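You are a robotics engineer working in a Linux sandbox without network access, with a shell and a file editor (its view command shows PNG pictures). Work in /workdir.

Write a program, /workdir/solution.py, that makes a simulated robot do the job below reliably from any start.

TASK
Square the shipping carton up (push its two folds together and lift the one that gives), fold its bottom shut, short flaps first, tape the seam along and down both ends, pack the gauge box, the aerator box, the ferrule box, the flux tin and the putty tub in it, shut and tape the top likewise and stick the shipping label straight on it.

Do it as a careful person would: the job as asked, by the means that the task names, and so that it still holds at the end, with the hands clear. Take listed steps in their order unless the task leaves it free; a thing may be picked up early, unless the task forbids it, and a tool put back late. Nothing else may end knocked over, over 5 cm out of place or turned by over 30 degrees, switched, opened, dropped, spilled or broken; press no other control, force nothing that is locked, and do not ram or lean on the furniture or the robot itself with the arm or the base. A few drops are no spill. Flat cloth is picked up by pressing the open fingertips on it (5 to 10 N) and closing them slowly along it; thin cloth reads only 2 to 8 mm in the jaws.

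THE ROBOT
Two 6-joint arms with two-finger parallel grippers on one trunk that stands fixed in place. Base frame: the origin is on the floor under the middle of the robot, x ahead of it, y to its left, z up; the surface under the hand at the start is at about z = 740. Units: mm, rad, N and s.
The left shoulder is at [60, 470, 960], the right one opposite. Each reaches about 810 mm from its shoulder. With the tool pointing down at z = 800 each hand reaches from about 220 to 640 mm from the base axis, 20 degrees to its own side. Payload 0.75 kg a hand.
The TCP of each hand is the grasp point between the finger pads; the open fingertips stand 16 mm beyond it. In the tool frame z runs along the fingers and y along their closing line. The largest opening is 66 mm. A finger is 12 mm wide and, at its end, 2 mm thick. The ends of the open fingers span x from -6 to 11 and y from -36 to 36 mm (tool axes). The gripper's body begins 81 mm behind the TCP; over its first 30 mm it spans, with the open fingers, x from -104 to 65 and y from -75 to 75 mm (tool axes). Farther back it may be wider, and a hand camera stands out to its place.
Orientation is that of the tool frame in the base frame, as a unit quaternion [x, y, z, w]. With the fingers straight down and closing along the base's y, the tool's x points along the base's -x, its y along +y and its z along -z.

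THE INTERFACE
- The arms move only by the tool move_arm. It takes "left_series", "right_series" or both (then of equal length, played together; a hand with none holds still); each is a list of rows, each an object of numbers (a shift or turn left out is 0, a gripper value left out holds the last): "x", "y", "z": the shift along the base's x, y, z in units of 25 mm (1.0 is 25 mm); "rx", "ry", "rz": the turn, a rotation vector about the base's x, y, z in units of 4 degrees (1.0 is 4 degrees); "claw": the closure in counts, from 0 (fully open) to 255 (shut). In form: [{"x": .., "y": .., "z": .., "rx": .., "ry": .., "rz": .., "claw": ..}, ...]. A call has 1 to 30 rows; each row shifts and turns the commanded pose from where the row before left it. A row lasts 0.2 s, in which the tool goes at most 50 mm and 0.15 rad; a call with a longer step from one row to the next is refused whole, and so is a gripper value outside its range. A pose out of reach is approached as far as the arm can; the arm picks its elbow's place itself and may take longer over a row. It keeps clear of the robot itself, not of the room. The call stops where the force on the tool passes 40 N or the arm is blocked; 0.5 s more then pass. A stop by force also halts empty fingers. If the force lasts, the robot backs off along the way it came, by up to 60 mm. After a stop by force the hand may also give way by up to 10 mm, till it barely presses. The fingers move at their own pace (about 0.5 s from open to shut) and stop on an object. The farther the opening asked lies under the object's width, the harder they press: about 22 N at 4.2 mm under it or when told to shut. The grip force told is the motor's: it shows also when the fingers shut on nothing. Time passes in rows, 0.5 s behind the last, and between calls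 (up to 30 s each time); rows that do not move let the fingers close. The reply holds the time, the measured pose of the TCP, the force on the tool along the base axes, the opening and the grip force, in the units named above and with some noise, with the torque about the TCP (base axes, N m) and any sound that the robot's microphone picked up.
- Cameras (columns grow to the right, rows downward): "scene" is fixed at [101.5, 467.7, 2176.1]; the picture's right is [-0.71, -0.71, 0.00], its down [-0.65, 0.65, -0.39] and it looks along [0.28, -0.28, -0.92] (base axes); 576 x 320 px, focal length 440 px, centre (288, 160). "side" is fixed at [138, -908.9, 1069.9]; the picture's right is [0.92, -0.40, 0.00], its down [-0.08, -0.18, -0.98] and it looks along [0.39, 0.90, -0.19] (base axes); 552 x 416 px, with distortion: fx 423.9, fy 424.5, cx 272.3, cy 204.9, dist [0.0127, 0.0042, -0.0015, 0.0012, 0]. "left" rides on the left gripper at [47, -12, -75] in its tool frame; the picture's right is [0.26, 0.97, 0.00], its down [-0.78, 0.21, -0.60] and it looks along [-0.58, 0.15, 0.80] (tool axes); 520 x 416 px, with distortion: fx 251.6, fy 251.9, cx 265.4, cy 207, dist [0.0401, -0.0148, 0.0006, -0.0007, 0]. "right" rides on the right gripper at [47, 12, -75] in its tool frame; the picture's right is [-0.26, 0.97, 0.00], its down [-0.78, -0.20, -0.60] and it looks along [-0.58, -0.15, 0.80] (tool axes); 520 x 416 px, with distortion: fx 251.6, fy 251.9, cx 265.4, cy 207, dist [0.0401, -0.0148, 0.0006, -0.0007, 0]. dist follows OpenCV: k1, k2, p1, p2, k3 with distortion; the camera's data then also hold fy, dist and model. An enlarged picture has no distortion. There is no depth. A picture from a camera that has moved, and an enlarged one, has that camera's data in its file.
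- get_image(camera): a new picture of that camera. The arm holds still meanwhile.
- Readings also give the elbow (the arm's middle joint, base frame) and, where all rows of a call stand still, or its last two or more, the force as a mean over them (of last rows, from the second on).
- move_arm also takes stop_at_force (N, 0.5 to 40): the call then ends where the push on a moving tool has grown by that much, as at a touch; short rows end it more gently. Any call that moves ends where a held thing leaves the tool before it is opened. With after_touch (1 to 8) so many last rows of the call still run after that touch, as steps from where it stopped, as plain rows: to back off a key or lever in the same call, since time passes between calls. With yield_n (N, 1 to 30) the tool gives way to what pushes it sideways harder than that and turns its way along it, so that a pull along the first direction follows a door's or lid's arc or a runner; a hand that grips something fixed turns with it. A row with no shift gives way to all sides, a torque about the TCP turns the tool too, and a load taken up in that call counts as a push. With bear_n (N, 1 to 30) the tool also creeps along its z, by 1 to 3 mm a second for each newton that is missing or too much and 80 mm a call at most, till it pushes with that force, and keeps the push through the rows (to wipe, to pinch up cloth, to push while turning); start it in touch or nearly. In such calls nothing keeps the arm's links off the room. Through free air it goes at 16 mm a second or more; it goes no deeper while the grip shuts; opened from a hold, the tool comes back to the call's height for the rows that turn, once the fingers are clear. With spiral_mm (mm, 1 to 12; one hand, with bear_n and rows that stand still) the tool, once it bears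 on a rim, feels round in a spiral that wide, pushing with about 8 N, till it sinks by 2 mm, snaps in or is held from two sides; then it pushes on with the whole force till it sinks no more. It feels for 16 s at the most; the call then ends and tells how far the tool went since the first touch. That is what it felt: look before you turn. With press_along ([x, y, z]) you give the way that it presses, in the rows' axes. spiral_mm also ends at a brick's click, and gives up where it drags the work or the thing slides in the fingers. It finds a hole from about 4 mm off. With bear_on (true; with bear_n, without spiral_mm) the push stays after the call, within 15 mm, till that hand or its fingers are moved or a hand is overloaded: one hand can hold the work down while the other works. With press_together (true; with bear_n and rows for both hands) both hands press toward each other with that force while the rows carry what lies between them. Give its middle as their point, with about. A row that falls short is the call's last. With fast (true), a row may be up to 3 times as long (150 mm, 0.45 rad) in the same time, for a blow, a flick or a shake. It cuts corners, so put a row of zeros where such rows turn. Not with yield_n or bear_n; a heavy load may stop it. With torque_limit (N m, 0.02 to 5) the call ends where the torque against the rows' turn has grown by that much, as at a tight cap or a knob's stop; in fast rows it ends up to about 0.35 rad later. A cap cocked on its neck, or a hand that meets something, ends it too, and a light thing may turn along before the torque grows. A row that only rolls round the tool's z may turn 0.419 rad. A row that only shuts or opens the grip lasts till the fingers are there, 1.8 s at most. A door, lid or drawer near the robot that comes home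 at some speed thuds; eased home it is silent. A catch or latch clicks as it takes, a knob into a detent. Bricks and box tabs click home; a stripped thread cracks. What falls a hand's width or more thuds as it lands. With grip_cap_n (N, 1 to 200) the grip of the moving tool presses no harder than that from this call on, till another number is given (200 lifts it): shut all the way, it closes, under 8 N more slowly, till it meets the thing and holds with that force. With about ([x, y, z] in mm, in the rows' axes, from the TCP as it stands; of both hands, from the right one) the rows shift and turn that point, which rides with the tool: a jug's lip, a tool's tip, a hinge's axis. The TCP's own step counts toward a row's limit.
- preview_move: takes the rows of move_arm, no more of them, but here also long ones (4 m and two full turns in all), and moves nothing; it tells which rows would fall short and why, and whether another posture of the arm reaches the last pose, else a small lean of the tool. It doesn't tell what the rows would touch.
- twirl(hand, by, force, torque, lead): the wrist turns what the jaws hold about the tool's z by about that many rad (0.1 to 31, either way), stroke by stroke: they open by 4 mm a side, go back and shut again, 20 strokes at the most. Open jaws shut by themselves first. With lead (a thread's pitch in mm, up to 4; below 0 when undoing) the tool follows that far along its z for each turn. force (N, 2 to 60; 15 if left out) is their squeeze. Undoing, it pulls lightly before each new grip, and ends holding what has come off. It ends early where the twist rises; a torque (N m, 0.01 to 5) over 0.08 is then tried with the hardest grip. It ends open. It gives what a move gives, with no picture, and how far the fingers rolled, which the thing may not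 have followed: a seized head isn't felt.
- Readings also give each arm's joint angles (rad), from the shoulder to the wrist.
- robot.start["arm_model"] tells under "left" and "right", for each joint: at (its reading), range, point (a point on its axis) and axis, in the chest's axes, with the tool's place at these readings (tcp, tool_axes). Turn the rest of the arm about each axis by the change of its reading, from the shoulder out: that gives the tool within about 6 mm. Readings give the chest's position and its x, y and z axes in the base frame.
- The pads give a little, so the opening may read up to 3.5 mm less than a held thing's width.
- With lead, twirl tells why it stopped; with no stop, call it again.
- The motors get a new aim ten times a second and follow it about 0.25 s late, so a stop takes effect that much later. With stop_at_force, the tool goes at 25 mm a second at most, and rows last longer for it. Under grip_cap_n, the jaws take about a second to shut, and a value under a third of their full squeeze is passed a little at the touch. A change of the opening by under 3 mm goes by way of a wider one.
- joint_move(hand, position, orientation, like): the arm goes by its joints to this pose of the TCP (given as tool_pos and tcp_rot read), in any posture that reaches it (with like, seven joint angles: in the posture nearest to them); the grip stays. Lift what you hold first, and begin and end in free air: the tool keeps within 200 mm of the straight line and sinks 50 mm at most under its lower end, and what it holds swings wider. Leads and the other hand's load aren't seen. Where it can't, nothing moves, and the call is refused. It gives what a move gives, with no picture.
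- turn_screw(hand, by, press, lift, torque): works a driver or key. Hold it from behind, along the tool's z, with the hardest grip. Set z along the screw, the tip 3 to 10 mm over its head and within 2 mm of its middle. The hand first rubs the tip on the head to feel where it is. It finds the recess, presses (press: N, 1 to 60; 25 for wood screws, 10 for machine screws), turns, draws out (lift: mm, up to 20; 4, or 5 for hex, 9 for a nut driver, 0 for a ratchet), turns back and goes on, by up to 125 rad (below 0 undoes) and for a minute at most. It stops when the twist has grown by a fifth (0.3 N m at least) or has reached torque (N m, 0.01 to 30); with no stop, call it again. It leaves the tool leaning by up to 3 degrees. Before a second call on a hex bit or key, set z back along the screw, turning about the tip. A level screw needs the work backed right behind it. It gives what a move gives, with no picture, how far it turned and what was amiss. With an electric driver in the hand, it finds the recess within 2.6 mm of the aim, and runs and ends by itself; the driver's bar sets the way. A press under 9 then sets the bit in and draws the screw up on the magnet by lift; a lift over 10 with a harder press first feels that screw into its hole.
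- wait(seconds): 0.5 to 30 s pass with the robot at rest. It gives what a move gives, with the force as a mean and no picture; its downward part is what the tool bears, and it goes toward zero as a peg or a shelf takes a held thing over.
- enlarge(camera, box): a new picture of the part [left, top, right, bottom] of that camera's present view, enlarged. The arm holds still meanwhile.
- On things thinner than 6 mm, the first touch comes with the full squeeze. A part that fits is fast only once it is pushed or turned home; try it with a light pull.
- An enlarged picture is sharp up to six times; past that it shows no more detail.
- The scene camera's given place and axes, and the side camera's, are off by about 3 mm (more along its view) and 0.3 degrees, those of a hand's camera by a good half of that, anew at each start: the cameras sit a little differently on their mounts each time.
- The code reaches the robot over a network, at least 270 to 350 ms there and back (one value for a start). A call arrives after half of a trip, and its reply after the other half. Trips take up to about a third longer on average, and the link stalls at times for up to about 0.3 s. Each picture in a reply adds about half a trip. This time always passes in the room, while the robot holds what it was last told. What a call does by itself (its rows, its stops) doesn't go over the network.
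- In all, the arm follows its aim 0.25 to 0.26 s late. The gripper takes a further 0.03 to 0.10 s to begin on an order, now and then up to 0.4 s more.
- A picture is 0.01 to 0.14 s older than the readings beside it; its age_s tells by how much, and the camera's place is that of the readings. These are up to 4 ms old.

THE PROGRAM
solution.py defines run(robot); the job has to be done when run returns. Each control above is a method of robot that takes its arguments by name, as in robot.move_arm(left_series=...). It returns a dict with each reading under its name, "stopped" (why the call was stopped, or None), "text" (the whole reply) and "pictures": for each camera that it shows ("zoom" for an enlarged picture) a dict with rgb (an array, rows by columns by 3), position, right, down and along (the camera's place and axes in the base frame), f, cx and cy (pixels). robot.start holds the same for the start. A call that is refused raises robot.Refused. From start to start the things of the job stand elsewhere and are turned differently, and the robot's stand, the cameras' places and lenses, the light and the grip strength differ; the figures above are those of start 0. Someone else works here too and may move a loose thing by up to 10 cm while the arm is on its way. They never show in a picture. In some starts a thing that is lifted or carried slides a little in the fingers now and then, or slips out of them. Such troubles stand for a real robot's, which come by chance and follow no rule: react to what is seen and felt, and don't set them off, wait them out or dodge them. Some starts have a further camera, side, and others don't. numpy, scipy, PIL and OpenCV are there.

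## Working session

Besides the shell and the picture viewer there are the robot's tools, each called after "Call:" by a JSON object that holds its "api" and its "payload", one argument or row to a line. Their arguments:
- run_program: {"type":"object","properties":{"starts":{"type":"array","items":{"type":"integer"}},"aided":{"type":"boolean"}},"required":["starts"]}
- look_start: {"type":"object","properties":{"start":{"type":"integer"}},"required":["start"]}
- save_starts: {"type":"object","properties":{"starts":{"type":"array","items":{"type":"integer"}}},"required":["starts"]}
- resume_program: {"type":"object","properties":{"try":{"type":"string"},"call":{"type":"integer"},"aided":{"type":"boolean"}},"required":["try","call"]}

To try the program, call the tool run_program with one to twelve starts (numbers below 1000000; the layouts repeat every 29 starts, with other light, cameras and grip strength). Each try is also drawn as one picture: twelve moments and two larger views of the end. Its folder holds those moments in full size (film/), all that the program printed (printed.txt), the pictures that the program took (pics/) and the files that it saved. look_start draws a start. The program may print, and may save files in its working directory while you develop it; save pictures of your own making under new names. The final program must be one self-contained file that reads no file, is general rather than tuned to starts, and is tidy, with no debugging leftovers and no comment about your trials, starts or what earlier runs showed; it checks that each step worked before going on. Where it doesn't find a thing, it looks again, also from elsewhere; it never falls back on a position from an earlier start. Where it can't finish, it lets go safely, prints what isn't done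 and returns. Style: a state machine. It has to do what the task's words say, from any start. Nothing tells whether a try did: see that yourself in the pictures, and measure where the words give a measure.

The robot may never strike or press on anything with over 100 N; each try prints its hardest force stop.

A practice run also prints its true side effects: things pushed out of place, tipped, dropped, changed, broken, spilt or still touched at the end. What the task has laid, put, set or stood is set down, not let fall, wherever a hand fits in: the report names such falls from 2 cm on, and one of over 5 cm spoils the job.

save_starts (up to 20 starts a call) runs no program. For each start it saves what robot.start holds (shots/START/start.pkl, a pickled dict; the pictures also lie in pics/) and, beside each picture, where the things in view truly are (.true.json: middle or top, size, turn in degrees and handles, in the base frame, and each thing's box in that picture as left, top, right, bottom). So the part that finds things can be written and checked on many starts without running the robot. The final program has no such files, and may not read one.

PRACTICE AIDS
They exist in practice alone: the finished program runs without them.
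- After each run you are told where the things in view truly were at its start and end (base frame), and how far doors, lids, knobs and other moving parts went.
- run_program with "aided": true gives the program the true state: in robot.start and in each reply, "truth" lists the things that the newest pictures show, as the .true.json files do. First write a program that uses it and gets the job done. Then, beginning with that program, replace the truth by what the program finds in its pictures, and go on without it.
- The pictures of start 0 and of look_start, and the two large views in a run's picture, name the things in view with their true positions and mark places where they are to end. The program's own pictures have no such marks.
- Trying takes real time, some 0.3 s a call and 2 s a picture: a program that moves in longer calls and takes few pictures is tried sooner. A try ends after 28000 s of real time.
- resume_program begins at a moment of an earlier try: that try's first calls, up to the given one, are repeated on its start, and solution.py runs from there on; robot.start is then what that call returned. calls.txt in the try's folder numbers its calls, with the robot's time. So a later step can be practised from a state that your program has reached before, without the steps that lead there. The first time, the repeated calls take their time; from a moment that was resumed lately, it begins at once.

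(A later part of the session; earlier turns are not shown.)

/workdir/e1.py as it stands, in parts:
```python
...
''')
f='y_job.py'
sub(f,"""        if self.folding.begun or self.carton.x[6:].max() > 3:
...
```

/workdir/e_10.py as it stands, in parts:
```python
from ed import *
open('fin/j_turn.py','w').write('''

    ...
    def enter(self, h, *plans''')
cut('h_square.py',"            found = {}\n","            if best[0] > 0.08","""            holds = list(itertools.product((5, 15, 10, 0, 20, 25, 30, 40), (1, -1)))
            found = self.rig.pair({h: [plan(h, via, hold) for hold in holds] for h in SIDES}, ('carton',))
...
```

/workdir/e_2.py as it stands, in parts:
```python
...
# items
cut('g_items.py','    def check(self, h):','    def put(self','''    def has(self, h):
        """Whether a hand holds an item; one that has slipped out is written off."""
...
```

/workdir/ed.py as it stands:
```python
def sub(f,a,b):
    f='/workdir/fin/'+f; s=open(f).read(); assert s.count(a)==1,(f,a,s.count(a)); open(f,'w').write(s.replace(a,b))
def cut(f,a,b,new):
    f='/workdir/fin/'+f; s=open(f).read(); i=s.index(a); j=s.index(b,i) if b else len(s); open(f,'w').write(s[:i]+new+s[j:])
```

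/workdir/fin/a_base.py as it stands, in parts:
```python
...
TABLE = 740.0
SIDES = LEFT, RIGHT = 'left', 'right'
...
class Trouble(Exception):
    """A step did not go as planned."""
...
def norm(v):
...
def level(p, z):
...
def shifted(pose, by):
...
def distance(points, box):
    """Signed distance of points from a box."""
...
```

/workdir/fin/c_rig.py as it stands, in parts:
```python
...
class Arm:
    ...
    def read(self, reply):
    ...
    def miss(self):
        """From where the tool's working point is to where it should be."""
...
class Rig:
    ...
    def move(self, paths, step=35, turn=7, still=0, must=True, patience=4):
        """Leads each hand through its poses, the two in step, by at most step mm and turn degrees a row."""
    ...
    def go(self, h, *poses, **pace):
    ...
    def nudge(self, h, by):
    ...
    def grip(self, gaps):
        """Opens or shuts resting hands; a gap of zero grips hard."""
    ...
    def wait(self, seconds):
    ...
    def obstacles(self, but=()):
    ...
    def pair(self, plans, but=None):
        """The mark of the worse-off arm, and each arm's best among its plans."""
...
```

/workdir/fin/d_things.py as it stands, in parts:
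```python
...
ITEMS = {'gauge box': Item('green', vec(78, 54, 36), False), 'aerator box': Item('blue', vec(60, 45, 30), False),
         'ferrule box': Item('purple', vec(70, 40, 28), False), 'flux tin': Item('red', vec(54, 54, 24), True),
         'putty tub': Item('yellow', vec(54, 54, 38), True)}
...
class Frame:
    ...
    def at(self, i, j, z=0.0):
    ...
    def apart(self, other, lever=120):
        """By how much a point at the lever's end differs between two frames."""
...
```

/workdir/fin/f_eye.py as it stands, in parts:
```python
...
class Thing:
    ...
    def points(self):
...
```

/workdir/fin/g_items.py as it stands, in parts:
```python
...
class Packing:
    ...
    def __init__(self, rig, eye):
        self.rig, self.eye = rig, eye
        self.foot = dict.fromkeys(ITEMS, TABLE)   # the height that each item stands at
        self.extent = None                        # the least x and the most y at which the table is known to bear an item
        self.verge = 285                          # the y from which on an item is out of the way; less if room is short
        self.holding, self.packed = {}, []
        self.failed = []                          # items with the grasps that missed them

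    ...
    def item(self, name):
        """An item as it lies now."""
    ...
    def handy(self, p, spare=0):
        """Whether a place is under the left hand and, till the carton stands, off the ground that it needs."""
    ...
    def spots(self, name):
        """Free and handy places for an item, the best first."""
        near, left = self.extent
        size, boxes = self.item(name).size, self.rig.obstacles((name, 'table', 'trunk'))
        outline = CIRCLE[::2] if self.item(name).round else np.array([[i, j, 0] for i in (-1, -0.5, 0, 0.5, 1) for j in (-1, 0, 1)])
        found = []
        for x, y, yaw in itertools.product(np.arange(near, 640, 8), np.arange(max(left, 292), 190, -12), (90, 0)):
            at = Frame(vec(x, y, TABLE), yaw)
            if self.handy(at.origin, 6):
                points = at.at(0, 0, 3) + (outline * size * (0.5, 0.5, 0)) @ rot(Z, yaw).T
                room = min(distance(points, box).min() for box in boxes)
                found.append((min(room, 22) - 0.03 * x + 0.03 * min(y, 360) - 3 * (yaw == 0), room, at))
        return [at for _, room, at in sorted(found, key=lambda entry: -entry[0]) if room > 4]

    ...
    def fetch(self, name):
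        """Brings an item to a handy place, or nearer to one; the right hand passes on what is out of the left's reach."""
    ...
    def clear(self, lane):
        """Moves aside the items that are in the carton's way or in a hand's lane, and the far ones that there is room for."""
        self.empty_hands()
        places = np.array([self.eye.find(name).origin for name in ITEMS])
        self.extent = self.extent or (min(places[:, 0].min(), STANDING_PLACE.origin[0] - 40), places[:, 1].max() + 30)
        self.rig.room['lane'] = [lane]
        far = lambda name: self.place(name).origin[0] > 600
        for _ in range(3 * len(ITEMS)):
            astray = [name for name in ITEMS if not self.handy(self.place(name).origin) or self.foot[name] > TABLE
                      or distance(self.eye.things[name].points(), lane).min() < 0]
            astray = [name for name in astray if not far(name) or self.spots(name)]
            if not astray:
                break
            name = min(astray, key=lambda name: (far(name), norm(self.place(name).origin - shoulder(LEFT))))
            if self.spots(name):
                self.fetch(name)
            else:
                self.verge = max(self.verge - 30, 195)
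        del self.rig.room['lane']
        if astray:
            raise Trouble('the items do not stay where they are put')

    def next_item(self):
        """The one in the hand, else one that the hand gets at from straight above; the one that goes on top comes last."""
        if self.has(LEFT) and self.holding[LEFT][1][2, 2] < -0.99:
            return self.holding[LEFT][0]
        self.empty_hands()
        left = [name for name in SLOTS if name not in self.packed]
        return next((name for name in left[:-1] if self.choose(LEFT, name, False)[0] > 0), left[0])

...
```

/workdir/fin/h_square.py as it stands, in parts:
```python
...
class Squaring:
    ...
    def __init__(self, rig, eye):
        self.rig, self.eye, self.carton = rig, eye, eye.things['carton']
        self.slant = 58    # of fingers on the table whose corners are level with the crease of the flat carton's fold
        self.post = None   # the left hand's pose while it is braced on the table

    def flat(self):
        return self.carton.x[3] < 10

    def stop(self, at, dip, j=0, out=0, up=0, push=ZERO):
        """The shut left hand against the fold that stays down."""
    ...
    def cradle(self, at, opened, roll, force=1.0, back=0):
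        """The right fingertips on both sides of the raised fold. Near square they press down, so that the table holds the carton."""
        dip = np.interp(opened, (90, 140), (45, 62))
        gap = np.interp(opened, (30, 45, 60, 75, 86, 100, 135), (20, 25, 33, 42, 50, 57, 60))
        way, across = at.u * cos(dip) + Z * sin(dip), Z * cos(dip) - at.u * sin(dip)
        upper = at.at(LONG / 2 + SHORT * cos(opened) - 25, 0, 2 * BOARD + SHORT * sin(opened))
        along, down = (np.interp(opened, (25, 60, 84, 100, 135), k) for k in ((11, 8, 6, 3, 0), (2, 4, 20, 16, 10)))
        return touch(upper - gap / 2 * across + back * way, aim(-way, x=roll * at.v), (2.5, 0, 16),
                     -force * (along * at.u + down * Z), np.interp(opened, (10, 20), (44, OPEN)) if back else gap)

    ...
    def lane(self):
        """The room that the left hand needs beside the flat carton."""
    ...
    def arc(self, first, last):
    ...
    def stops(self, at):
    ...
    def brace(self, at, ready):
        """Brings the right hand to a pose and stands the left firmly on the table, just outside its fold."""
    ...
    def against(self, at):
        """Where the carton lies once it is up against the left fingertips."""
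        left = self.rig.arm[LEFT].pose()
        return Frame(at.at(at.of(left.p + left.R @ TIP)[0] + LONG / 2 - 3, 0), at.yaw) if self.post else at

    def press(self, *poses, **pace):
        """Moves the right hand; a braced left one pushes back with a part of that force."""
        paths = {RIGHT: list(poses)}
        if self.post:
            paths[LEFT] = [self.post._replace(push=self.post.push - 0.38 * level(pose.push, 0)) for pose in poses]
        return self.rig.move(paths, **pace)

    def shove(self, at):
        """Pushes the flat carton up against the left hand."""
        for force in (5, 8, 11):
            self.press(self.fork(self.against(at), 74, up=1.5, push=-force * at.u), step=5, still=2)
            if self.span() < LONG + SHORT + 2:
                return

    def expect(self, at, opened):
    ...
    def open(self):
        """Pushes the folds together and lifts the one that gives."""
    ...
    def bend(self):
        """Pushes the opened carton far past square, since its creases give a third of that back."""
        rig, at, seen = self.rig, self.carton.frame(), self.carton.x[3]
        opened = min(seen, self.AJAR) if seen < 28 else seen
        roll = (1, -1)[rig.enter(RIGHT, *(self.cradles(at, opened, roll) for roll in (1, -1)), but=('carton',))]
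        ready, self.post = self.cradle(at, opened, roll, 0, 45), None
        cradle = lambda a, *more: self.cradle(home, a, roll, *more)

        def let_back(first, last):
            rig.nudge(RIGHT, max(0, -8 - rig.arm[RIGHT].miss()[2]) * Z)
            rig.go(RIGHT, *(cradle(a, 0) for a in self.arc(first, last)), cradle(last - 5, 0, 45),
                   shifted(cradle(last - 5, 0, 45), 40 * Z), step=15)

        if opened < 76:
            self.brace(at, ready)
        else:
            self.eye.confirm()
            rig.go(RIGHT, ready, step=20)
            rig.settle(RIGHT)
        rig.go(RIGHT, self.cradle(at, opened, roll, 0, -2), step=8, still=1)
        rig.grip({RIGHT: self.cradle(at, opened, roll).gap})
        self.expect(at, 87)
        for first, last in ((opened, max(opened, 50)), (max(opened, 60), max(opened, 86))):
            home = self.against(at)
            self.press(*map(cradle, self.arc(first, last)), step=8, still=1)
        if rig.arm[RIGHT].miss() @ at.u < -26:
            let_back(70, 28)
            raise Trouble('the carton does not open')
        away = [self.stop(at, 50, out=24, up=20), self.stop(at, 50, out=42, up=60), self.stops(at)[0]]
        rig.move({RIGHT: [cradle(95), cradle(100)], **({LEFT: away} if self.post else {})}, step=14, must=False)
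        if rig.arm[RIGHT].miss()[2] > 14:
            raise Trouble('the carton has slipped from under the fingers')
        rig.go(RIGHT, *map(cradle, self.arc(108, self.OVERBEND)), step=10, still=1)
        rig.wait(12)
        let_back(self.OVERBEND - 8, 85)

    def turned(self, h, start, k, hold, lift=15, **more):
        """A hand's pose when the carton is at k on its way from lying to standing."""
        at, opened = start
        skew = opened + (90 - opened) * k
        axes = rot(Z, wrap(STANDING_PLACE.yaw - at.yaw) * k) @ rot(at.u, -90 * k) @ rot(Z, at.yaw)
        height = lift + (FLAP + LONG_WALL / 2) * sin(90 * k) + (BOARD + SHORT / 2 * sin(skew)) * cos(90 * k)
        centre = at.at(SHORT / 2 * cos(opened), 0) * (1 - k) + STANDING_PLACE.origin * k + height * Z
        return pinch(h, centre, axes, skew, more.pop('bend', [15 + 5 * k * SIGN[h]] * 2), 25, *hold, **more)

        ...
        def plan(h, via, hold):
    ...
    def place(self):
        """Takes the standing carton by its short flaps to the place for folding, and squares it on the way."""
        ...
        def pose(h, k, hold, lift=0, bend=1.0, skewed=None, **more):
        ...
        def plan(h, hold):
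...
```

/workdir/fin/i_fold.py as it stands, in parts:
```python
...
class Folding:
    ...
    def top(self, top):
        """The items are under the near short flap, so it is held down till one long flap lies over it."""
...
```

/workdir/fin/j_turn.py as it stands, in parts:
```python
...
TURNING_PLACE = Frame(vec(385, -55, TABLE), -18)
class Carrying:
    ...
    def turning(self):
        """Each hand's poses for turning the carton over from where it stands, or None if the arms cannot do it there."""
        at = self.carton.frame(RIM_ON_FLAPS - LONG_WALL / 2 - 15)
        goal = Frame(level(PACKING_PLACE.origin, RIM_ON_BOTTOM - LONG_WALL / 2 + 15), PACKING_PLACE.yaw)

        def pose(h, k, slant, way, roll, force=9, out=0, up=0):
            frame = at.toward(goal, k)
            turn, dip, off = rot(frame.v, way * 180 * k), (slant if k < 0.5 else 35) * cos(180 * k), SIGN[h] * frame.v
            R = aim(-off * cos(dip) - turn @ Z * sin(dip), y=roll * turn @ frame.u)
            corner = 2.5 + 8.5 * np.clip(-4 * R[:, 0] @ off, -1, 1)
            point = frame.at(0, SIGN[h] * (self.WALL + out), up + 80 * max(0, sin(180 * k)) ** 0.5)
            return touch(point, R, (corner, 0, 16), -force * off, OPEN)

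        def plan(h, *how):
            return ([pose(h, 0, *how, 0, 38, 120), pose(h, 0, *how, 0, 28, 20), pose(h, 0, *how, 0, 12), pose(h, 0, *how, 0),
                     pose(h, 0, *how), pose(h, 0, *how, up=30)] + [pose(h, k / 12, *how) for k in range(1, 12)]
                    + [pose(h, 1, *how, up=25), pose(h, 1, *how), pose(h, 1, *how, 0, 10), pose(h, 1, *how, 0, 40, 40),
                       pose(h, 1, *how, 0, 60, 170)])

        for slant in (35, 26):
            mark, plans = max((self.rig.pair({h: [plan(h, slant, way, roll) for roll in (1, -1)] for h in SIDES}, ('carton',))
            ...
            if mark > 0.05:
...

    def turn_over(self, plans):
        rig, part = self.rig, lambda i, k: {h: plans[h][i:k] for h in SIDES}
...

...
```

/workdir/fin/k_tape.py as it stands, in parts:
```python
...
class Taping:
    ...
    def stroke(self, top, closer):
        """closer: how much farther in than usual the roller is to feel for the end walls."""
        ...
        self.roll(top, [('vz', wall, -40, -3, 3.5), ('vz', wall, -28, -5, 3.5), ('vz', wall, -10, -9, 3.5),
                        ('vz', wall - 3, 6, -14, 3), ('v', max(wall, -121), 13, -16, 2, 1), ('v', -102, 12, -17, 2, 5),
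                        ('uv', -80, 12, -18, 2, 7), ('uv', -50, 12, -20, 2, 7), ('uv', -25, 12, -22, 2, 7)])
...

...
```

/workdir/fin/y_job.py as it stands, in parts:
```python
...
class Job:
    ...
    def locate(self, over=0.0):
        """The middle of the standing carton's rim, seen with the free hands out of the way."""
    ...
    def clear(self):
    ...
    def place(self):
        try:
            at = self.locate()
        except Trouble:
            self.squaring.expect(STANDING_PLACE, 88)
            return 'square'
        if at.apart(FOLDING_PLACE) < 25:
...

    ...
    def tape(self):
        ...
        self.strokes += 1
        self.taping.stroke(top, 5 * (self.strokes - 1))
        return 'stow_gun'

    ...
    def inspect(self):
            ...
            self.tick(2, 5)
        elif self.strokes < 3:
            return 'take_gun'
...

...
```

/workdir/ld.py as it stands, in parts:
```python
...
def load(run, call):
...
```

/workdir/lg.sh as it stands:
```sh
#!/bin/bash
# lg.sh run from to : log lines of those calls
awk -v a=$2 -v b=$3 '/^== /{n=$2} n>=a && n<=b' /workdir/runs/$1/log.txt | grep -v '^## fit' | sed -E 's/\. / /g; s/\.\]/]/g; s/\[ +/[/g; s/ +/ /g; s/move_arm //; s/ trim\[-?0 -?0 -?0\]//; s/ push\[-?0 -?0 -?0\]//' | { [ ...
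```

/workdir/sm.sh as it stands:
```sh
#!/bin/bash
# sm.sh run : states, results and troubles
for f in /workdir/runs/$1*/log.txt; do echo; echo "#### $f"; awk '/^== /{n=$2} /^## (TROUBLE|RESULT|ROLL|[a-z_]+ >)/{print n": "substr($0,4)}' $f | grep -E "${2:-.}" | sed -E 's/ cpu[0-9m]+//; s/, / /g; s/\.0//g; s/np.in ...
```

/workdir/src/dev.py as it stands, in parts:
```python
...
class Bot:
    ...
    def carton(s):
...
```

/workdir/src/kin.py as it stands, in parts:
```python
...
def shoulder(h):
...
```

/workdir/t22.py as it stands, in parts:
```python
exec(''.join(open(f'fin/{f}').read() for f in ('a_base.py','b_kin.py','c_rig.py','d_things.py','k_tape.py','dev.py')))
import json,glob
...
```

```bash
cd /workdir && cat > e_11.py <<'E'
from ed import *
f='h_square.py'
sub(f,"return self.carton.x[3] < 10","return self.carton.x[3] < 7")
sub(f,"np.interp(opened, (25, 60, 84, 100, 135), k) for k in ((11, 8, 6, 3, 0), (2, 4, 20, 16, 10)))","np.interp(opened, (25, 60, 88, 92, 102, 135), k) for k in ((11, 8, 7, 6, 3, 0), (2, 4, 7, 20, 16, 10)))")
sub(f,"Near square they press down","Once it is square they press down")
sub(f,"        self.post = None   # the left hand's pose while it is braced on the table","        self.post = None   # the left hand's pose when it is braced on the table")
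sub(f,"at.yaw) if self.post else at\n","at.yaw)\n")
cut(f,"    def press(self","    def shove",'''    def press(self, *poses, share=0.38, **pace):
        """Moves the right hand; the braced left one pushes back with a share of that force."""
        posts = [self.post._replace(push=self.post.push - share * level(pose.push, 0)) for pose in poses]
        return self.rig.move({RIGHT: list(poses), LEFT: posts}, **pace)

''')
cut(f,"        ready, self.post = self.cradle","    def turned",'''        cradle = lambda a, *more: self.cradle(home, a, roll, *more)
        behind = lambda: -rig.arm[RIGHT].miss() @ at.u

        def let_back(first, last):
            rig.nudge(RIGHT, max(0, -8 - rig.arm[RIGHT].miss()[2]) * Z)
            rig.go(RIGHT, *(cradle(a, 0) for a in self.arc(first, last)), cradle(last - 5, 0, 45),
                   shifted(cradle(last - 5, 0, 45), 40 * Z), step=15)

        self.brace(at, self.cradle(at, opened, roll, 0, 45))
        rig.go(RIGHT, self.cradle(at, opened, roll, 0, -2), step=8, still=1)
        rig.grip({RIGHT: self.cradle(at, opened, roll).gap})
        self.expect(at, 87)
        trim = rig.arm[RIGHT].trim
        for first, last in ((opened, max(opened, 50)), (max(opened, 60), 82), *[(88, 88)] * 4):
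            home = self.against(at)
            self.press(*map(cradle, self.arc(first, last)), share=0.7, step=8, still=1)
            if first == 88:
                if behind() < 5:
                    break
                rig.nudge(RIGHT, -0.7 * behind() * at.u)
        if behind() > 16:
            rig.arm[RIGHT].trim = trim
            let_back(70, 28)
            raise Trouble('the carton does not open')
        self.press(cradle(92), share=0.7, step=8, must=False)
        away = [self.stop(at, 50, out=28, up=20), self.stop(at, 50, out=45, up=60), self.stops(at)[0]]
        rig.move({RIGHT: [cradle(97), cradle(102)], LEFT: away}, step=14, must=False)
        rig.arm[RIGHT].trim = trim
        if rig.arm[RIGHT].miss()[2] > 14:
            raise Trouble('the carton has slipped from under the fingers')
        rig.go(RIGHT, *map(cradle, self.arc(108, self.OVERBEND)), step=10, still=1)
        rig.wait(12)
        let_back(self.OVERBEND - 8, 85)

''')
# turning
sub('j_turn.py','''"""Each hand's poses for turning the carton over from where it stands, or None if the arms cannot do it there."""''','''"""The mark of the best way to turn the carton over from where it stands, and each hand's poses for that."""''')
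cut('j_turn.py',"        for slant in (35, 26):","    def turn_over",'''        ways = [self.rig.pair({h: [plan(h, slant, way, roll) for roll in (1, -1)] for h in SIDES}, ('carton',))
                for slant in (35, 26) for way in (1, -1)]
        best = lambda entries: max(entries, key=lambda entry: entry[0])
        return best(ways[:2]) if best(ways[:2])[0] > 0.08 else best(ways)

''')
sub('y_job.py','''            self.locate()
            plans = self.carrying.turning()
            if not plans:
''','''            top, (mark, plans) = self.locate(), self.carrying.turning()
            if mark < 0.04 and top.apart(TURNING_PLACE) > 20:
''')
# tape corner
sub('k_tape.py',"('vz', wall - 3, 6, -14, 3), ('v', max(wall, -121), 13, -16, 2, 1), ('v', -102, 12, -17, 2, 5),","('v', wall - 5, 6, -14, 3), ('v', max(wall, -121), 15, -16, 2, 0.5), ('v', -104, 13, -17, 2, 4),")
sub('y_job.py',"self.strokes < 3","self.strokes < 4")
sub('y_job.py',"self.taping.stroke(top, 5 * (self.strokes - 1))","self.taping.stroke(top, 5 * ((self.strokes - 1) % 3))")
E
python3 e_11.py; ./sm.sh 069 'ROLL|RESULT (inspect|held)' 330
```

```text
#### /workdir/runs/069_start122/log.txt
263: RESULT held_gun (([141 34 132.]) ([-0 -1 0.])) 
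266: RESULT held_gun (([140 33 133.]) ([ 0 -1 0.])) 
274: RESULT held_gun (([140 35 134.]) ([-0 -1 0.])) 
278: ROLL -122 1 -46 r
287: ROLL -120 0 -43 ; -118 -2 -31 r; -118 1 -10 r; -111 6 9 ; -106 1 14 ; -86 -1 14 ; -66 -4 13 r; -45 0 13 ; -22 1 13 
298: ROLL 23 -2 11 ; 62 -3 9 SNAP; 107 1 8 ; 142 -7 -9 ; 139 2 -7 ; 125 2 -8 ; 125 1 -21 ; 124 -1 -34 
300: ROLL 151 2 -40 ; 184 1 -1 
305: RESULT held_gun (([123 50 150.]) ([-3 -8 4.])) 
326: RESULT inspect ((0.21929824561403508) [(0) (40)]) 
339: RESULT held_gun (([140 34 133.]) ([-0 -1 0.])) 
342: RESULT held_gun (([141 34 133.]) ([-0 -1 0.])) 
349: RESULT held_gun (([125 34 151.]) ([ 0 -8 0.])) 
352: ROLL -121 0 -45 r
361: ROLL -119 -2 -43 ; -119 0 -29 r; -120 3 -7 r; -114 3 7 ; -107 3 13 r; -89 -2 13 ; -67 -3 12 rr; -47 -1 12 r; -23 1 11 r
371: ROLL 23 -2 10 rr; 61 -2 8 rr; 108 0 7 rr; 143 -2 -5 r; 138 -1 -8 ; 124 0 -8 r; 122 1 -23 ; 121 2 -35 r
373: ROLL 150 2 -39 ; 183 -1 1 
378: RESULT held_gun (([125 50 149.]) ([-3 -8 5.])) 
400: RESULT inspect ((1) [(40) (40)]) 
637: RESULT held_gun (([146 34 124.]) ([-0 2 -0.])) 
640: RESULT held_gun (([146 34 124.]) ([-0 2 -0.])) 
650: RESULT held_gun (([146 35 126.]) ([0 2 1.])) 
654: ROLL -125 -2 -47 r
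663: ROLL -122 -3 -44 ; -121 4 -24 ; -121 -2 -13 ; -111 6 9 ; -111 -1 11 ; -91 0 12 ; -71 -2 12 ; -46 -2 11 ; -26 -1 11 SNAP
674: ROLL 21 0 10 ; 64 -1 7 ; 107 0 6 ; 142 -5 -5 ; 138 -1 -11 ; 124 3 -9 ; 121 -2 -22 ; 120 0 -35 
676: ROLL 152 4 -44 ; 185 2 -1 
681: RESULT held_gun (([126 46 152.]) ([-2 -7 4.])) 
702: RESULT inspect ((0.2631578947368421) [(2) (4)]) 
715: RESULT held_gun (([141 34 131.]) ([ 1 -0 0.])) 
718: RESULT held_gun (([141 34 131.]) ([-0 -0 0.])) 
727: RESULT held_gun (([127 32 152.]) ([ 1 -7 0.])) 
730: ROLL -121 1 -46 r
739: ROLL -119 -1 -43 ; -117 -1 -31 r; -117 1 -8 r; -110 7 9 ; -104 3 12 r; -90 -3 11 r; -68 -2 11 r; -46 -2 10 r; -22 0 10 r
750: ROLL 22 -2 10 rrr; 62 -1 7 rr; 106 1 7 rr; 139 -8 -8 ; 137 2 -9 ; 120 2 -10 r; 119 2 -23 ; 119 1 -37 r
752: ROLL 153 3 -45 ; 182 0 2 
757: RESULT held_gun (([124 50 151.]) ([-4 -8 3.])) 
778: RESULT inspect ((1) [(40) (40)]) 

#### /workdir/runs/069_start134/log.txt
533: RESULT held_gun (([129 35 148.]) ([ 0 -8 0.])) 
537: RESULT held_gun (([128 34 149.]) ([ 0 -8 1.])) 
546: RESULT held_gun (([133 36 146.]) ([-1 -6 0.])) 
549: ROLL -125 1 -49 r
558: ROLL -123 -2 -42 ; -122 -1 -30 r; -122 2 -8 r; -117 5 6 ; -108 1 13 ; -90 -2 13 r; -66 0 12 r; -46 -2 12 r; -24 0 12 r
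569: ROLL 23 -2 11 rr; 62 -2 9 rr; 106 1 8 rr; 129 -2 7 r; 144 -4 -8 ; 128 2 -9 r; 125 0 -20 r; 125 0 -34 r
571: ROLL 159 4 -42 ; 186 1 1 
576: RESULT held_gun (([131 48 147.]) ([-3 -6 4.])) 
596: RESULT inspect ((1) [(40) (40)]) 
824: RESULT held_gun (([130 34 143.]) ([ 0 -6 0.])) 
828: RESULT held_gun (([131 34 142.]) ([ 0 -6 0.])) 
838: RESULT held_gun (([134 39 154.]) ([-1 -7 2.])) 
841: ROLL -121 1 -47 r
850: ROLL -117 -1 -42 ; -114 -2 -33 r; -114 3 -8 r; -101 8 9 ; -104 0 12 ; -89 -2 12 r; -69 -3 12 r; -44 1 12 ; -23 -2 11 r
861: ROLL 24 -2 10 rr; 64 1 8 rr; 104 -1 6 rr; 133 0 4 r; 142 -6 -10 ; 128 2 -11 r; 127 1 -24 ; 127 0 -39 r
863: ROLL 157 4 -43 ; 183 1 0 
868: RESULT held_gun (([120 51 167.]) ([ -4 -13 3.])) 
888: RESULT inspect ((1) [(40) (40)]) 

#### /workdir/runs/069_start142/log.txt
277: RESULT held_gun (([124 34 148.]) ([-0 -8 0.])) 
280: RESULT held_gun (([123 34 149.]) ([ 0 -9 1.])) 
289: RESULT held_gun (([116 31 161.]) ([ 1 -11 -0.])) 
293: ROLL -120 0 -47 
302: ROLL -116 -2 -43 r; -116 -1 -30 r; -116 4 -3 r; -110 3 5 ; -105 1 12 r; -89 -1 11 r; -67 -3 11 r; -46 -1 11 r; -24 1 11 r
312: ROLL 21 -1 10 rr; 69 -2 6 rr; 106 -2 5 rr; 127 0 3 r; 142 -2 -9 ; 119 0 -7 r; 118 1 -21 ; 118 1 -35 r
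314: ROLL 156 5 -40 ; 185 -1 -2 
319: RESULT held_gun (([118 54 155.]) ([ -4 -10 5.])) 
340: RESULT inspect ((1) [(40) (40)]) 
548: RESULT held_gun (([127 35 148.]) ([-0 -8 0.])) 
551: RESULT held_gun (([128 35 147.]) ([-0 -7 0.])) 
561: RESULT held_gun (([130 35 148.]) ([ 0 -6 1.])) 
564: ROLL -116 1 -49 
573: ROLL -111 0 -40 r; -111 1 -30 r; -111 0 -11 r; -106 3 6 ; -104 1 15 ; -91 -2 15 r; -70 -2 14 r; -47 -1 14 r; -23 0 13 r
584: ROLL 22 -2 12 rr; 69 -3 8 r; 105 -1 7 rr; 129 1 5 r; 141 -3 -6 ; 123 4 -5 r; 120 -1 -18 ; 119 0 -31 rSNAPr
586: ROLL 158 3 -40 ; 186 2 0 
591: RESULT held_gun (([125 58 154.]) ([-3 -8 7.])) 
612: RESULT inspect ((1) [(40) (40)]) 

#### /workdir/runs/069_start145/log.txt
290: RESULT held_gun (([130 33 146.]) ([ 0 -7 0.])) 
293: RESULT held_gun (([131 34 145.]) ([ 0 -7 0.])) 
301: RESULT held_gun (([131 34 145.]) ([ 0 -7 0.])) 
304: ROLL -123 1 -49 
313: ROLL -119 -1 -42 r; -119 0 -30 r; -118 4 -8 r; -114 4 7 ; -111 1 15 r; -91 -2 15 r; -69 -1 15 r; -45 -2 14 r; -24 -1 14 r
324: ROLL 20 -2 13 rr; 65 -2 8 rr; 109 0 6 rr; 130 -1 5 r; 142 -3 -7 ; 121 0 -7 r; 120 1 -21 ; 119 0 -33 r
326: ROLL 157 4 -42 ; 184 0 0 
331: RESULT held_gun (([138 49 140.]) ([-3 -4 4.])) 
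353: RESULT inspect ((1) [(40) (40)]) 
557: RESULT held_gun (([123 33 149.]) ([ 0 -9 -0.])) 
560: RESULT held_gun (([122 33 150.]) ([ 0 -9 -0.])) 
570: RESULT held_gun (([114 29 157.]) ([ 3 -12 1.])) 
572: ROLL -120 0 -47 r
581: ROLL -120 -2 -42 ; -120 -2 -29 r; -120 0 -10 r; -114 4 9 ; -106 4 15 ; -89 -1 15 r; -67 -1 15 r; -46 -2 15 r; -23 2 15 rr
592: ROLL 22 -3 15 rr; 64 0 11 rr; 105 -1 9 r; 136 -1 5 r; 140 -3 -7 ; 120 0 -6 r; 120 0 -21 ; 120 -1 -35 rSNAPr
594: ROLL 156 4 -43 ; 185 2 0 
599: RESULT held_gun (([109 48 158.]) ([ -2 -14 5.])) 
620: RESULT inspect ((1) [(40) (40)]) 

#### /workdir/runs/069_start146/log.txt
324: RESULT held_gun (([118 35 154.]) ([ 0 -11 1.])) 
327: RESULT held_gun (([117 33 155.]) ([ 1 -11 1.])) 
335: RESULT held_gun (([120 34 154.]) ([ 0 -10 1.])) 
338: ROLL -124 1 -43 r
347: ROLL -123 -1 -42 ; -123 -2 -31 r; -122 -1 -11 r; -116 5 11 ; -116 0 12 ; -88 1 13 r; -68 0 13 r; -46 -1 13 r; -23 -2 13 r
357: ROLL 15 0 12 rr; 67 1 11 rr; 106 -2 10 rr; 133 -2 7 r; 144 -3 -8 ; 126 -1 -9 r; 124 0 -22 ; 124 0 -36 r
359: ROLL 159 4 -41 ; 187 1 -1 
364: RESULT held_gun (([119 46 153.]) ([ -3 -10 3.])) 
387: RESULT inspect ((0.9736842105263158) [(40) (40)]) 
626: RESULT held_gun (([124 35 154.]) ([ -0 -10 1.])) 
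629: RESULT held_gun (([125 34 155.]) ([ -0 -10 1.])) 
637: RESULT held_gun (([120 32 163.]) ([ 1 -12 1.])) 
640: ROLL -128 1 -44 r
649: ROLL -127 0 -43 ; -127 -1 -30 r; -127 1 -11 r; -114 8 11 ; -109 -1 11 ; -91 -1 11 r; -70 -2 11 r; -46 -1 11 r; -24 -1 11 rr
661: ROLL 21 -2 12 r; 63 0 10 rr; 106 1 9 rr; 140 -9 -7 ; 137 1 -8 ; 121 4 -7 r; 118 -1 -22 ; 118 0 -34 r
663: ROLL 154 3 -43 ; 182 0 2 
668: RESULT held_gun (([121 48 161.]) ([ -4 -11 3.])) 
689: RESULT inspect ((1) [(40) (40)]) 

#### /workdir/runs/069_start149/log.txt
405: RESULT held_gun (([127 33 150.]) ([-0 -8 1.])) 
408: RESULT held_gun (([127 33 151.]) ([ 0 -8 1.])) 
416: RESULT held_gun (([125 33 152.]) ([ 0 -9 0.])) 
418: ROLL -123 1 -46 r
427: ROLL -122 -4 -45 ; -121 1 -27 r; -121 0 -10 r; -112 5 12 ; -114 -3 9 ; -114 -4 9 r; -64 5 13 r; -47 -1 13 r; -24 -2 13 rr
438: ROLL 21 3 11 rr; 66 -1 10 rr; 104 -1 8 rr; 129 0 6 r; 147 -3 -10 ; 127 -1 -10 r; 126 0 -28 r; 125 0 -42 
440: ROLL 160 3 -41 ; 185 1 1 
445: RESULT held_gun (([121 41 157.]) ([ -2 -11 2.])) 
467: RESULT inspect ((1) [(40) (40)]) 

#### /workdir/runs/069_start150/log.txt
321: RESULT held_gun (([142 34 130.]) ([ 0 -0 0.])) 
324: RESULT held_gun (([142 34 130.]) ([ 0 -0 0.])) 
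333: RESULT held_gun (([139 33 132.]) ([ 1 -1 1.])) 
336: ROLL -125 0 -45 r
345: ROLL -124 0 -43 ; -124 -1 -30 r; -123 1 -10 r; -113 6 10 r; -104 2 12 ; -87 -1 12 r; -66 -2 12 r; -44 -2 12 r; -24 0 11 r
357: ROLL 22 -2 11 rr; 60 -1 9 rr; 109 2 8 rr; 127 -1 6 r; 144 -4 -13 ; 129 1 -11 r; 126 -1 -23 ; 126 -1 -38 r
359: ROLL 161 4 -44 ; 187 0 -2 
364: RESULT held_gun (([142 49 128.]) ([-3 1 3.])) 
386: RESULT inspect ((1) [(40) (40)]) 
599: RESULT held_gun (([141 35 131.]) ([ 0 -0 1.])) 
602: RESULT held_gun (([140 34 134.]) ([ 0 -1 0.])) 
611: RESULT held_gun (([135 34 138.]) ([ 1 -3 1.])) 
614: ROLL -126 2 -45 r
623: ROLL -124 -1 -43 ; -123 1 -28 r; -123 1 -10 r; -115 5 7 ; -105 1 12 ; -88 -1 11 r; -67 -1 11 r; -46 -3 11 r; -23 0 10 r
634: ROLL 22 -1 10 rr; 62 -1 9 rr; 105 3 8 rr; 139 -8 -7 ; 138 0 -7 ; 124 3 -7 r; 122 0 -21 r; 122 0 -34 r
636: ROLL 153 3 -42 ; 185 1 -1 
641: RESULT held_gun (([131 49 143.]) ([-5 -6 2.])) 
663: RESULT inspect ((1) [(40) (40)]) 

#### /workdir/runs/069_start153/log.txt
306: RESULT held_gun (([144 34 130.]) ([ 0 -0 0.])) 
309: RESULT held_gun (([147 34 126.]) ([0 1 1.])) 
318: RESULT held_gun (([146 33 127.]) ([1 1 1.])) 
321: ROLL -124 1 -42 r
330: ROLL -122 0 -41 ; -121 -1 -30 r; -121 0 -11 r; -111 6 11 ; -106 2 14 ; -89 -1 13 r; -67 -1 13 r; -45 -2 13 r; -25 -1 12 r
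341: ROLL 20 0 11 rr; 66 1 10 rr; 104 0 8 rr; 146 -9 -10 r; 137 1 -13 ; 122 1 -11 r; 119 0 -23 r; 118 0 -39 
343: ROLL 150 7 -42 ; 185 -1 -2 
348: RESULT held_gun (([143 47 135.]) ([-3 -1 4.])) 
370: RESULT inspect ((1) [(40) (40)]) 

#### /workdir/runs/069_start154/log.txt
309: RESULT held_gun (([118 33 153.]) ([ 0 -10 0.])) 
312: RESULT held_gun (([118 33 153.]) ([ 0 -10 0.])) 
320: RESULT held_gun (([112 34 161.]) ([ 0 -12 0.])) 
323: ROLL -117 2 -49 r
332: ROLL -114 -2 -42 ; -115 0 -29 r; -114 0 -11 r; -106 5 8 ; -101 3 13 r; -88 -2 13 r; -66 -1 13 r; -46 -2 13 r; -23 0 13 r
342: ROLL 19 -1 12 rr; 66 -2 11 rr; 104 -4 5 rr; 132 -1 4 r; 144 0 -7 ; 125 0 -9 r; 125 0 -22 ; 125 0 -36 r
344: ROLL 157 3 -45 ; 185 0 3 
349: RESULT held_gun (([109 53 161.]) ([ -5 -13 3.])) 
370: RESULT inspect ((1) [(40) (40)]) 
579: RESULT held_gun (([121 34 152.]) ([ 0 -10 0.])) 
582: RESULT held_gun (([121 34 152.]) ([ 0 -10 0.])) 
591: RESULT held_gun (([115 33 162.]) ([ 1 -12 0.])) 
594: ROLL -118 2 -48 
603: ROLL -115 -1 -41 rSNAPr; -115 -1 -29 r; -114 1 -11 r; -109 5 10 ; -109 -3 9 ; -109 -6 8 r; -101 -8 8 ; -24 10 12 r; -18 3 13 r
613: ROLL 27 -1 10 rr; 65 -1 7 rr; 106 -1 5 rr; 130 -1 2 r; 138 1 -1 ; 108 -2 1 ; 101 3 -3 r; 96 7 -5 
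615: ROLL 142 14 -7 r; 198 -13 -25 SNAP
620: RESULT held_gun (([120 58 167.]) ([ -4 -12 6.])) 
641: RESULT inspect ((1) [(2) (40)]) 
653: RESULT held_gun (([117 33 155.]) ([ 1 -11 0.])) 
656: RESULT held_gun (([117 33 155.]) ([ 1 -11 0.])) 
664: RESULT held_gun (([123 34 156.]) ([-0 -9 0.])) 
667: ROLL -115 1 -46 r
676: ROLL -115 -2 -40 ; -114 -1 -29 r; -114 0 -12 r; -102 7 9 r; -98 1 12 ; -89 -2 12 r; -68 -2 12 r; -46 -1 12 r; -23 0 11 r
686: ROLL 24 -1 11 rrr; 63 -1 5 r; 107 0 4 rr; 130 -3 2 r; 142 -1 -8 ; 123 1 -8 r; 121 0 -24 ; 120 0 -35 r
688: ROLL 156 4 -44 ; 186 1 1 
693: RESULT held_gun (([122 44 158.]) ([ -3 -10 2.])) 
714: RESULT inspect ((1) [(40) (40)]) 

#### /workdir/runs/069_start155/log.txt
324: RESULT held_gun (([143 34 131.]) ([0 0 1.])) 
328: RESULT held_gun (([142 34 133.]) ([-0 -0 1.])) 
337: RESULT held_gun (([140 33 134.]) ([ 1 -1 1.])) 
341: ROLL -126 -1 -47 r
350: ROLL -124 -3 -44 ; -124 0 -31 r; -124 1 -10 r; -113 7 12 r; -104 3 14 ; -88 -2 14 r; -67 -2 14 r; -47 -2 14 r; -24 1 13 r
361: ROLL 23 0 13 rr; 63 -2 11 r; 106 -1 8 rr; 142 -2 1 r; 138 -6 -12 ; 121 3 -10 r; 120 1 -23 r; 119 0 -37 
363: ROLL 153 4 -45 ; 184 -1 1 
368: RESULT held_gun (([141 57 127.]) ([-4 1 7.])) 
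389: RESULT inspect ((1) [(40) (40)]) 
606: RESULT held_gun (([137 33 137.]) ([ 0 -2 1.])) 
610: RESULT held_gun (([138 33 135.]) ([ 0 -2 1.])) 
619: RESULT held_gun (([132 30 140.]) ([ 2 -4 1.])) 
622: ROLL -126 1 -45 r
631: ROLL -124 0 -43 ; -123 -2 -32 r; -122 2 -9 r; -115 5 8 ; -106 2 14 r; -89 -1 14 r; -69 -2 14 r; -45 -1 14 r; -24 2 14 r
641: ROLL 21 -1 14 rr; 62 -3 11 r; 105 2 10 rrr; 143 -5 -4 ; 136 -1 -9 ; 121 4 -9 r; 120 -1 -23 r; 120 0 -36 SNAPr
643: ROLL 152 3 -44 ; 184 1 0 
648: RESULT held_gun (([126 49 145.]) ([-4 -7 4.])) 
670: RESULT inspect ((1) [(40) (40)]) 

#### /workdir/runs/069_start156/log.txt
320: RESULT held_gun (([121 33 152.]) ([ 1 -10 0.])) 
323: RESULT held_gun (([121 33 153.]) ([ 1 -10 0.])) 
332: RESULT held_gun (([119 34 155.]) ([ 1 -10 2.])) 
334: ROLL -121 -1 -45 r
343: ROLL -117 -1 -42 ; -116 1 -27 r; -115 -1 -13 r; -109 6 8 r; -104 3 14 ; -88 -2 14 r; -66 -2 14 r; -45 -1 14 r; -25 0 14 r
354: ROLL 23 -1 13 rr; 64 -1 10 rr; 108 -2 7 rr; 130 -1 6 r; 145 -3 -7 ; 125 -1 -8 r; 125 1 -22 ; 124 0 -35 r
356: ROLL 159 4 -42 ; 184 0 1 
361: RESULT held_gun (([118 53 155.]) ([ -4 -11 4.])) 
380: RESULT held_gun (([122 35 152.]) ([ 0 -10 0.])) 
381: RESULT held_gun (([122 35 152.]) ([ 0 -10 0.])) 
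402: RESULT inspect ((1) [(40) (40)]) 
612: RESULT held_gun (([127 34 150.]) ([ 0 -8 0.])) 
615: RESULT held_gun (([127 34 150.]) ([ 0 -8 0.])) 
625: RESULT held_gun (([120 33 160.]) ([ 0 -11 -0.])) 
628: ROLL -122 2 -47 r
637: ROLL -120 -2 -42 ; -117 -3 -31 r; -116 4 -11 r; -104 8 11 r; -105 0 11 ; -88 -3 11 r; -67 -3 11 r; -47 -1 11 r; -24 -1 11 r
649: ROLL 19 -2 11 rr; 67 1 8 rrr; 104 -1 7 rr; 144 -6 -7 ; 136 0 -10 ; 120 1 -10 r; 120 1 -23 ; 120 1 -37 rSNAPr
651: ROLL 151 3 -44 ; 182 1 0 
656: RESULT held_gun (([120 53 158.]) ([ -4 -11 4.])) 
677: RESULT inspect ((1) [(40) (40)]) 

#### /workdir/runs/069_start157/log.txt
```

```bash
cd /workdir && ./sm.sh 069_start157 . 170 | head -30; grep "MARK clear" runs/069_start157/log.txt | head -4; cat > t73.py <<'E'
exec(open('ld.py').read())
import re
ms=re.findall(r'MARK clear@(\d+)',open('runs/069_start157/log.txt').read())
for m in ms[1:4]:
    job,T=load('069_start157',m); P=job.packing; lane=job.squaring.lane(); job.rig.room['lane']=[lane]
    print(m,job.carton.x.round(),P.verge,P.extent)
    for n in ITEMS: print('  ',n,job.eye.things[n].x.round(),P.handy(P.place(n).origin),round(distance(job.eye.things[n].points(), lane).min()),len(P.spots(n)),[s.origin[:2].round().tolist() for s in P.spots(n)[:1]])
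E
python3 t73.py
```

```text
#### /workdir/runs/069_start157/log.txt
13: survey > calibrate 07:45 [383 -59 -64 2] lw=2 [[383 -56 742] -64 0]
77: calibrate > clear 07:48 [383 -59 -64 2] lw=2 [[383 -56 742] -64 0]
132: clear > slide 07:50 [383 -59 -64 2] lw=2 [[383 -56 742] -64 0]
146: slide > slide 07:50 [480 -40 -90 2] lw=2 [[477 -43 742] -89 0]
150: slide > square 07:50 [477 -45 -89 2] lw=2 [[477 -43 742] -89 0]
169: RESULT catch True 
173: square > square 07:52 [477 -27 -89 20] lw=26 [[478 -29 742] -89 0]
190: square > square 07:53 [479 -30 -89 87] lw=24 [[486 204 742] -90 0]
200: square > clear 07:53 [488 201 -90 26] lw=24 [[486 204 742] -90 0]
270: TROUBLE clear a move was cut short: stopped in row 5 (left hand): the held thing left the tool; the commanded pose is now the lw=2 [[486 203 742] -90 0]
302: TROUBLE clear the fingers missed the gauge box lw=2 [[486 203 742] -90 0]
554: TROUBLE clear the items do not stay where they are put lw=2 [[486 204 742] -90 0]
805: TROUBLE clear the items do not stay where they are put lw=2 [[486 203 742] -90 0]
1058: TROUBLE clear the items do not stay where they are put lw=2 [[487 203 742] -90 0]
1124: TROUBLE clear a move was cut short: stopped in row 5 (left hand): the held thing left the tool; the commanded pose is now the lw=2 [[487 203 742] -90 0]
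1159: TROUBLE clear the fingers missed the gauge box lw=2 [[489 200 742] -90 0]
1413: TROUBLE clear the items do not stay where they are put lw=2 [[490 200 742] -90 0]
1679: TROUBLE clear the items do not stay where they are put lw=2 [[497 195 742] -90 0]
## MARK clear@78
## MARK clear@201
## MARK clear@273
## MARK clear@304
201 [488. 201. -90.  26.] 285 (np.float64(340.0), np.float64(369.93783120573505))
   gauge box [428. 370.  90.   0.] True -2 2 [[412.0, 370.0]]
   aerator box [498. 332.  76.   0.] True -9 0 []
   ferrule box [564. 286.  90.   0.] True 21 0 []
   flux tin [353. 340.  -0.   0.] True 73 18 [[340.0, 370.0]]
   putty tub [580. 370.  90.   0.] True 31 34 [[580.0, 370.0]]
273 [486. 202. -90.  25.] 285 (np.float64(340.0), np.float64(369.93783120573505))
   gauge box [428. 268.   0.   0.] False 12 1 [[412.0, 370.0]]
   aerator box [491. 355.  89.   0.] True -18 4 [[412.0, 370.0]]
   ferrule box [580. 358.  92.   0.] True 40 17 [[412.0, 370.0]]
   flux tin [352. 350.  -0.   0.] True 71 40 [[340.0, 370.0]]
   putty tub [587. 420.  90.   0.] True 52 4 [[412.0, 370.0]]
304 [486. 201. -90.   4.] 285 (np.float64(340.0), np.float64(369.93783120573505))
   gauge box [428. 253.   1.   2.] False 34 11 [[412.0, 370.0]]
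   aerator box [496. 355.  93.   0.] True -18 4 [[412.0, 370.0]]
   ferrule box [580. 357.  92.   0.] True 40 19 [[412.0, 370.0]]
   flux tin [352. 350.  -0.   0.] True 71 42 [[340.0, 370.0]]
   putty tub [587. 420.  90.   0.] True 53 4 [[412.0, 370.0]]
```

```bash
cd /workdir && cat > e_12.py <<'E'
from ed import *
f='g_items.py'
sub(f,"        self.holding, self.packed = {}, []\n","        self.lanes = []                           # room that is to stay free for a hand\n        self.holding, self.packed = {}, []\n")
sub(f,"size, boxes = self.item(name).size, self.rig.obstacles((name, 'table', 'trunk'))","size, boxes = self.item(name).size, self.rig.obstacles((name, 'table', 'trunk')) + self.lanes")
cut(f,"        self.rig.room['lane'] = [lane]","    def next_item",'''        self.lanes, moves = [lane], Counter()
        far = lambda name: self.place(name).origin[0] > 600

        def astray(name):
            if self.handy(self.place(name).origin) and self.foot[name] == TABLE:
                return not moves[name] and distance(self.eye.things[name].points(), lane).min() < 0
            return moves[name] < 4

        while names := [name for name in ITEMS if astray(name) and (self.spots(name) or not far(name) and self.verge > 200)]:
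            name = min(names, key=lambda name: (far(name), norm(self.place(name).origin - shoulder(LEFT))))
            if self.spots(name):
                moves[name] += 1
                self.fetch(name)
            else:
                self.verge -= 30
        self.lanes = []
        if max(self.foot.values()) > TABLE:
            raise Trouble('an item still lies on the carton')

''')
E
python3 e_12.py; python3 --version; grep -n "MARK slide\|TROUBLE slide" runs/069_start145/log.txt runs/069_start150/log.txt | cut -c1-200
```

```text
Python 3.13.15
runs/069_start145/log.txt:234:## MARK slide@108
runs/069_start145/log.txt:271:## TROUBLE slide a move was cut short: stopped in row 4 (left hand): the force on the tool passed its limit at 40 N (the readings lw=2 [[386.0, 121.0, 742.0], -83.0, 0]
runs/069_start145/log.txt:279:## MARK slide@126
runs/069_start145/log.txt:316:## MARK slide@140
runs/069_start150/log.txt:304:## MARK slide@142
runs/069_start150/log.txt:338:## TROUBLE slide a move was cut short: stopped in row 5 (left hand): the force on the tool passed its limit at 40 N (the readings lw=2 [[399.0, -8.0, 742.0], -80.0, 0]
runs/069_start150/log.txt:346:## MARK slide@159
runs/069_start150/log.txt:383:## MARK slide@173
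```

```bash
cd /workdir && ./lg.sh 069_start145 112 138 | cut -c1-330; ./lg.sh 069_start150 149 157 | cut -c1-330
```

```text
112 14 l t240.5 | l p[308 229 831] miss[-0 2 2] r0 F[-5 4 1] w49.3
113 3 l t242.4 | l p[309 228 831] miss[-1 4 2] r1 F[-2 1 1] w0.0
114 16 r t246.6 | r p[421 -189 831] miss[1 2 4] r0 F[-6 -4 1] w66.0
115 enlarge scene
116 5 lr t249.0 | l p[312 243 753] miss[1 2 1] r0 F[1 -1 4] w0.0 | r p[417 -182 750] miss[-0 2 4] r0 F[0 -1 3] w66.0
117 2 lr t250.2 | l p[312 246 752] miss[1 -0 2] r0 trim[1 2 1] F[2 -2 0] w0.0 | r p[413 -183 749] miss[4 3 5] r1 trim[-0 1 3] F[-3 -2 0] w66.0
118 2 r t251.5 | r p[418 -179 754] miss[-1 -2 -0] r0 trim[2 3 6] F[-2 -2 -2] w66.0
119 4 lr t253.1 | l p[311 249 740] miss[3 -3 2] r0 trim[1 2 1] F[-0 0 16] push[0 0 -5] w0.0 | r p[420 -178 744] miss[-3 -2 -2] r0 trim[2 3 6] F[-4 -4 10] push[0 0 -5] w66.0
120 1 lr t254.1 | l p[311 248 740] miss[3 -3 2] r0 trim[1 2 -1] F[-5 4 12] push[0 0 2] w0.0 | r p[420 -176 745] miss[-3 -4 -3] r0 trim[2 3 8] F[-2 -2 -2] push[0 0 2] w66.0
121 4 lr t255.7 | l p[314 242 740] miss[0 -5 2] r1 trim[1 2 -1] F[-9 15 16] push[1 -4 -0] w0.0 | r p[415 -162 749] miss[1 -9 -7] r1 trim[2 3 8] F[-6 -7 3] push[-1 4 -0] w66.0
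122 18 lr t257.2 | l p[322 234 740] miss[126 -117 2] r15 trim[1 2 -1] F[3 -2 -2] push[-1 -4 -0] w0.0 | r p[427 -175 749] miss[17 -129 -7] r15 trim[2 3 8] F[2 -0 0] push[1 4 -0] w66.0 | !! stopped in row 4 (left hand): the force on the tool passed its limit at 40 N (the readings are from after the stop); the commanded pose is now
123 get_image side
124 enlarge side |## lw=2 [[386.0, 124.0, 742.0], -82.0, 0]
125 10 lr t261.0 | l p[308 249 865] miss[1 -1 -0] r0 F[-1 -0 -5] w0.0 | r p[408 -194 868] miss[6 -4 2] r1 F[3 3 -3] w66.0
126 wait t262.3 |## MARK slide@126
127 13 l t265.7 | l p[210 390 986] miss[0 -1 -1] r1 F[3 -2 3] w0.0
128 14 r t269.5 | r p[216 -405 989] miss[4 -5 -2] r0 F[4 2 2] w66.0
129 enlarge scene |## spot carton True [384.4 118.5 -81.8 2.6] true [386.0, 124.0, 742.0] -82.0 lw=2 
130 12 l t274.7 | l p[313 229 832] miss[1 -1 0] r0 F[-4 4 1] w0.0
131 16 r t279.0 | r p[428 -184 836] miss[5 -6 -1] r0 F[-6 -4 1] w66.0
132 enlarge scene
133 5 lr t281.4 | l p[317 243 754] miss[2 -2 -0] r0 F[1 -1 3] w0.0 | r p[422 -177 754] miss[6 -6 -0] r0 F[-0 -1 2] w66.0
134 2 lr t282.6 | l p[317 244 752] miss[2 -2 2] r0 trim[1 -1 -0] F[-4 3 2] w0.0 | r p[427 -181 753] miss[1 -2 0] r0 trim[4 -5 -0] F[0 0 3] w66.0
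135 4 lr t284.3 | l p[317 244 740] miss[1 -3 2] r0 trim[1 -1 -0] F[0 -1 4] push[0 0 -5] w0.0 | r p[427 -183 744] miss[1 -0 -2] r0 trim[4 -5 -0] F[-10 -7 17] push[0 0 -5] w64.4
136 1 lr t285.3 | l p[317 244 740] miss[1 -2 2] r0 trim[1 -1 -2] F[-3 3 8] push[0 0 2] w0.9 | r p[428 -183 744] miss[-0 -1 -2] r0 trim[4 -5 2] F[-2 0 -1] push[0 0 2] w66.0
137 4 lr t286.9 | l p[321 232 742] miss[-1 0 -0] r1 trim[1 -1 -2] F[-6 11 7] push[1 -4 -0] w0.1 | r p[426 -171 745] miss[0 -3 -3] r0 trim[4 -5 2] F[-7 -11 4] push[-1 4 -0] w66.0
138 17 lr t291.1 | l p[447 116 742] miss[0 1 -0] r1 trim[1 -1 -2] F[-9 12 5] push[-1 -4 -0] w0.1 | r p[444 -301 745] miss[0 -3 -3] r0 trim[4 -5 2] F[6 -2 -2] push[1 4 -0] w66.0

149 enlarge scene
150 4 lr t329.6 | l p[363 129 753] miss[0 -0 1] r0 F[3 -1 2] w0.1 | r p[424 -301 751] miss[4 -1 3] r1 F[-6 -2 3] w66.0
151 2 r t330.9 | r p[428 -301 754] miss[-1 -1 0] r1 trim[2 -1 2] F[-8 -2 2] w66.0
152 4 lr t332.6 | l p[360 131 741] miss[2 -3 1] r0 F[-3 5 13] push[0 0 -5] w0.1 | r p[430 -302 742] miss[-2 -0 -0] r0 trim[2 -1 2] F[-6 -1 8] push[0 0 -5] w65.7
153 1 lr t333.6 | l p[360 131 741] miss[2 -3 1] r0 trim[0 0 -1] F[-4 6 12] push[0 0 2] w0.1 | r p[431 -302 742] miss[-4 -1 -0] r0 trim[2 -1 2] F[-5 -0 2] push[0 0 2] w66.1
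154 4 lr t335.3 | l p[362 116 741] miss[2 3 1] r0 trim[0 0 -1] F[-7 11 3] push[1 -4 -0] w0.1 | r p[429 -289 743] miss[-2 -4 -1] r0 trim[2 -1 2] F[-6 -7 3] push[-1 4 -0] w66.1
155 12 lr t337.1 | l p[372 113 741] miss[105 -1 1] r7 trim[0 0 -1] F[3 -3 3] push[0 -4 -0] w0.1 | r p[450 -291 742] miss[30 -14 -0] r9 trim[2 -1 2] F[7 2 1] push[-0 4 -0] w66.1 | !! stopped in row 5 (left hand): the force on the tool passed its limit at 40 N (the readings are from after the stop); the commanded pose is now the m
156 get_image side
157 enlarge side |## lw=2 [[399.0, -8.0, 742.0], -80.0, 0]
```

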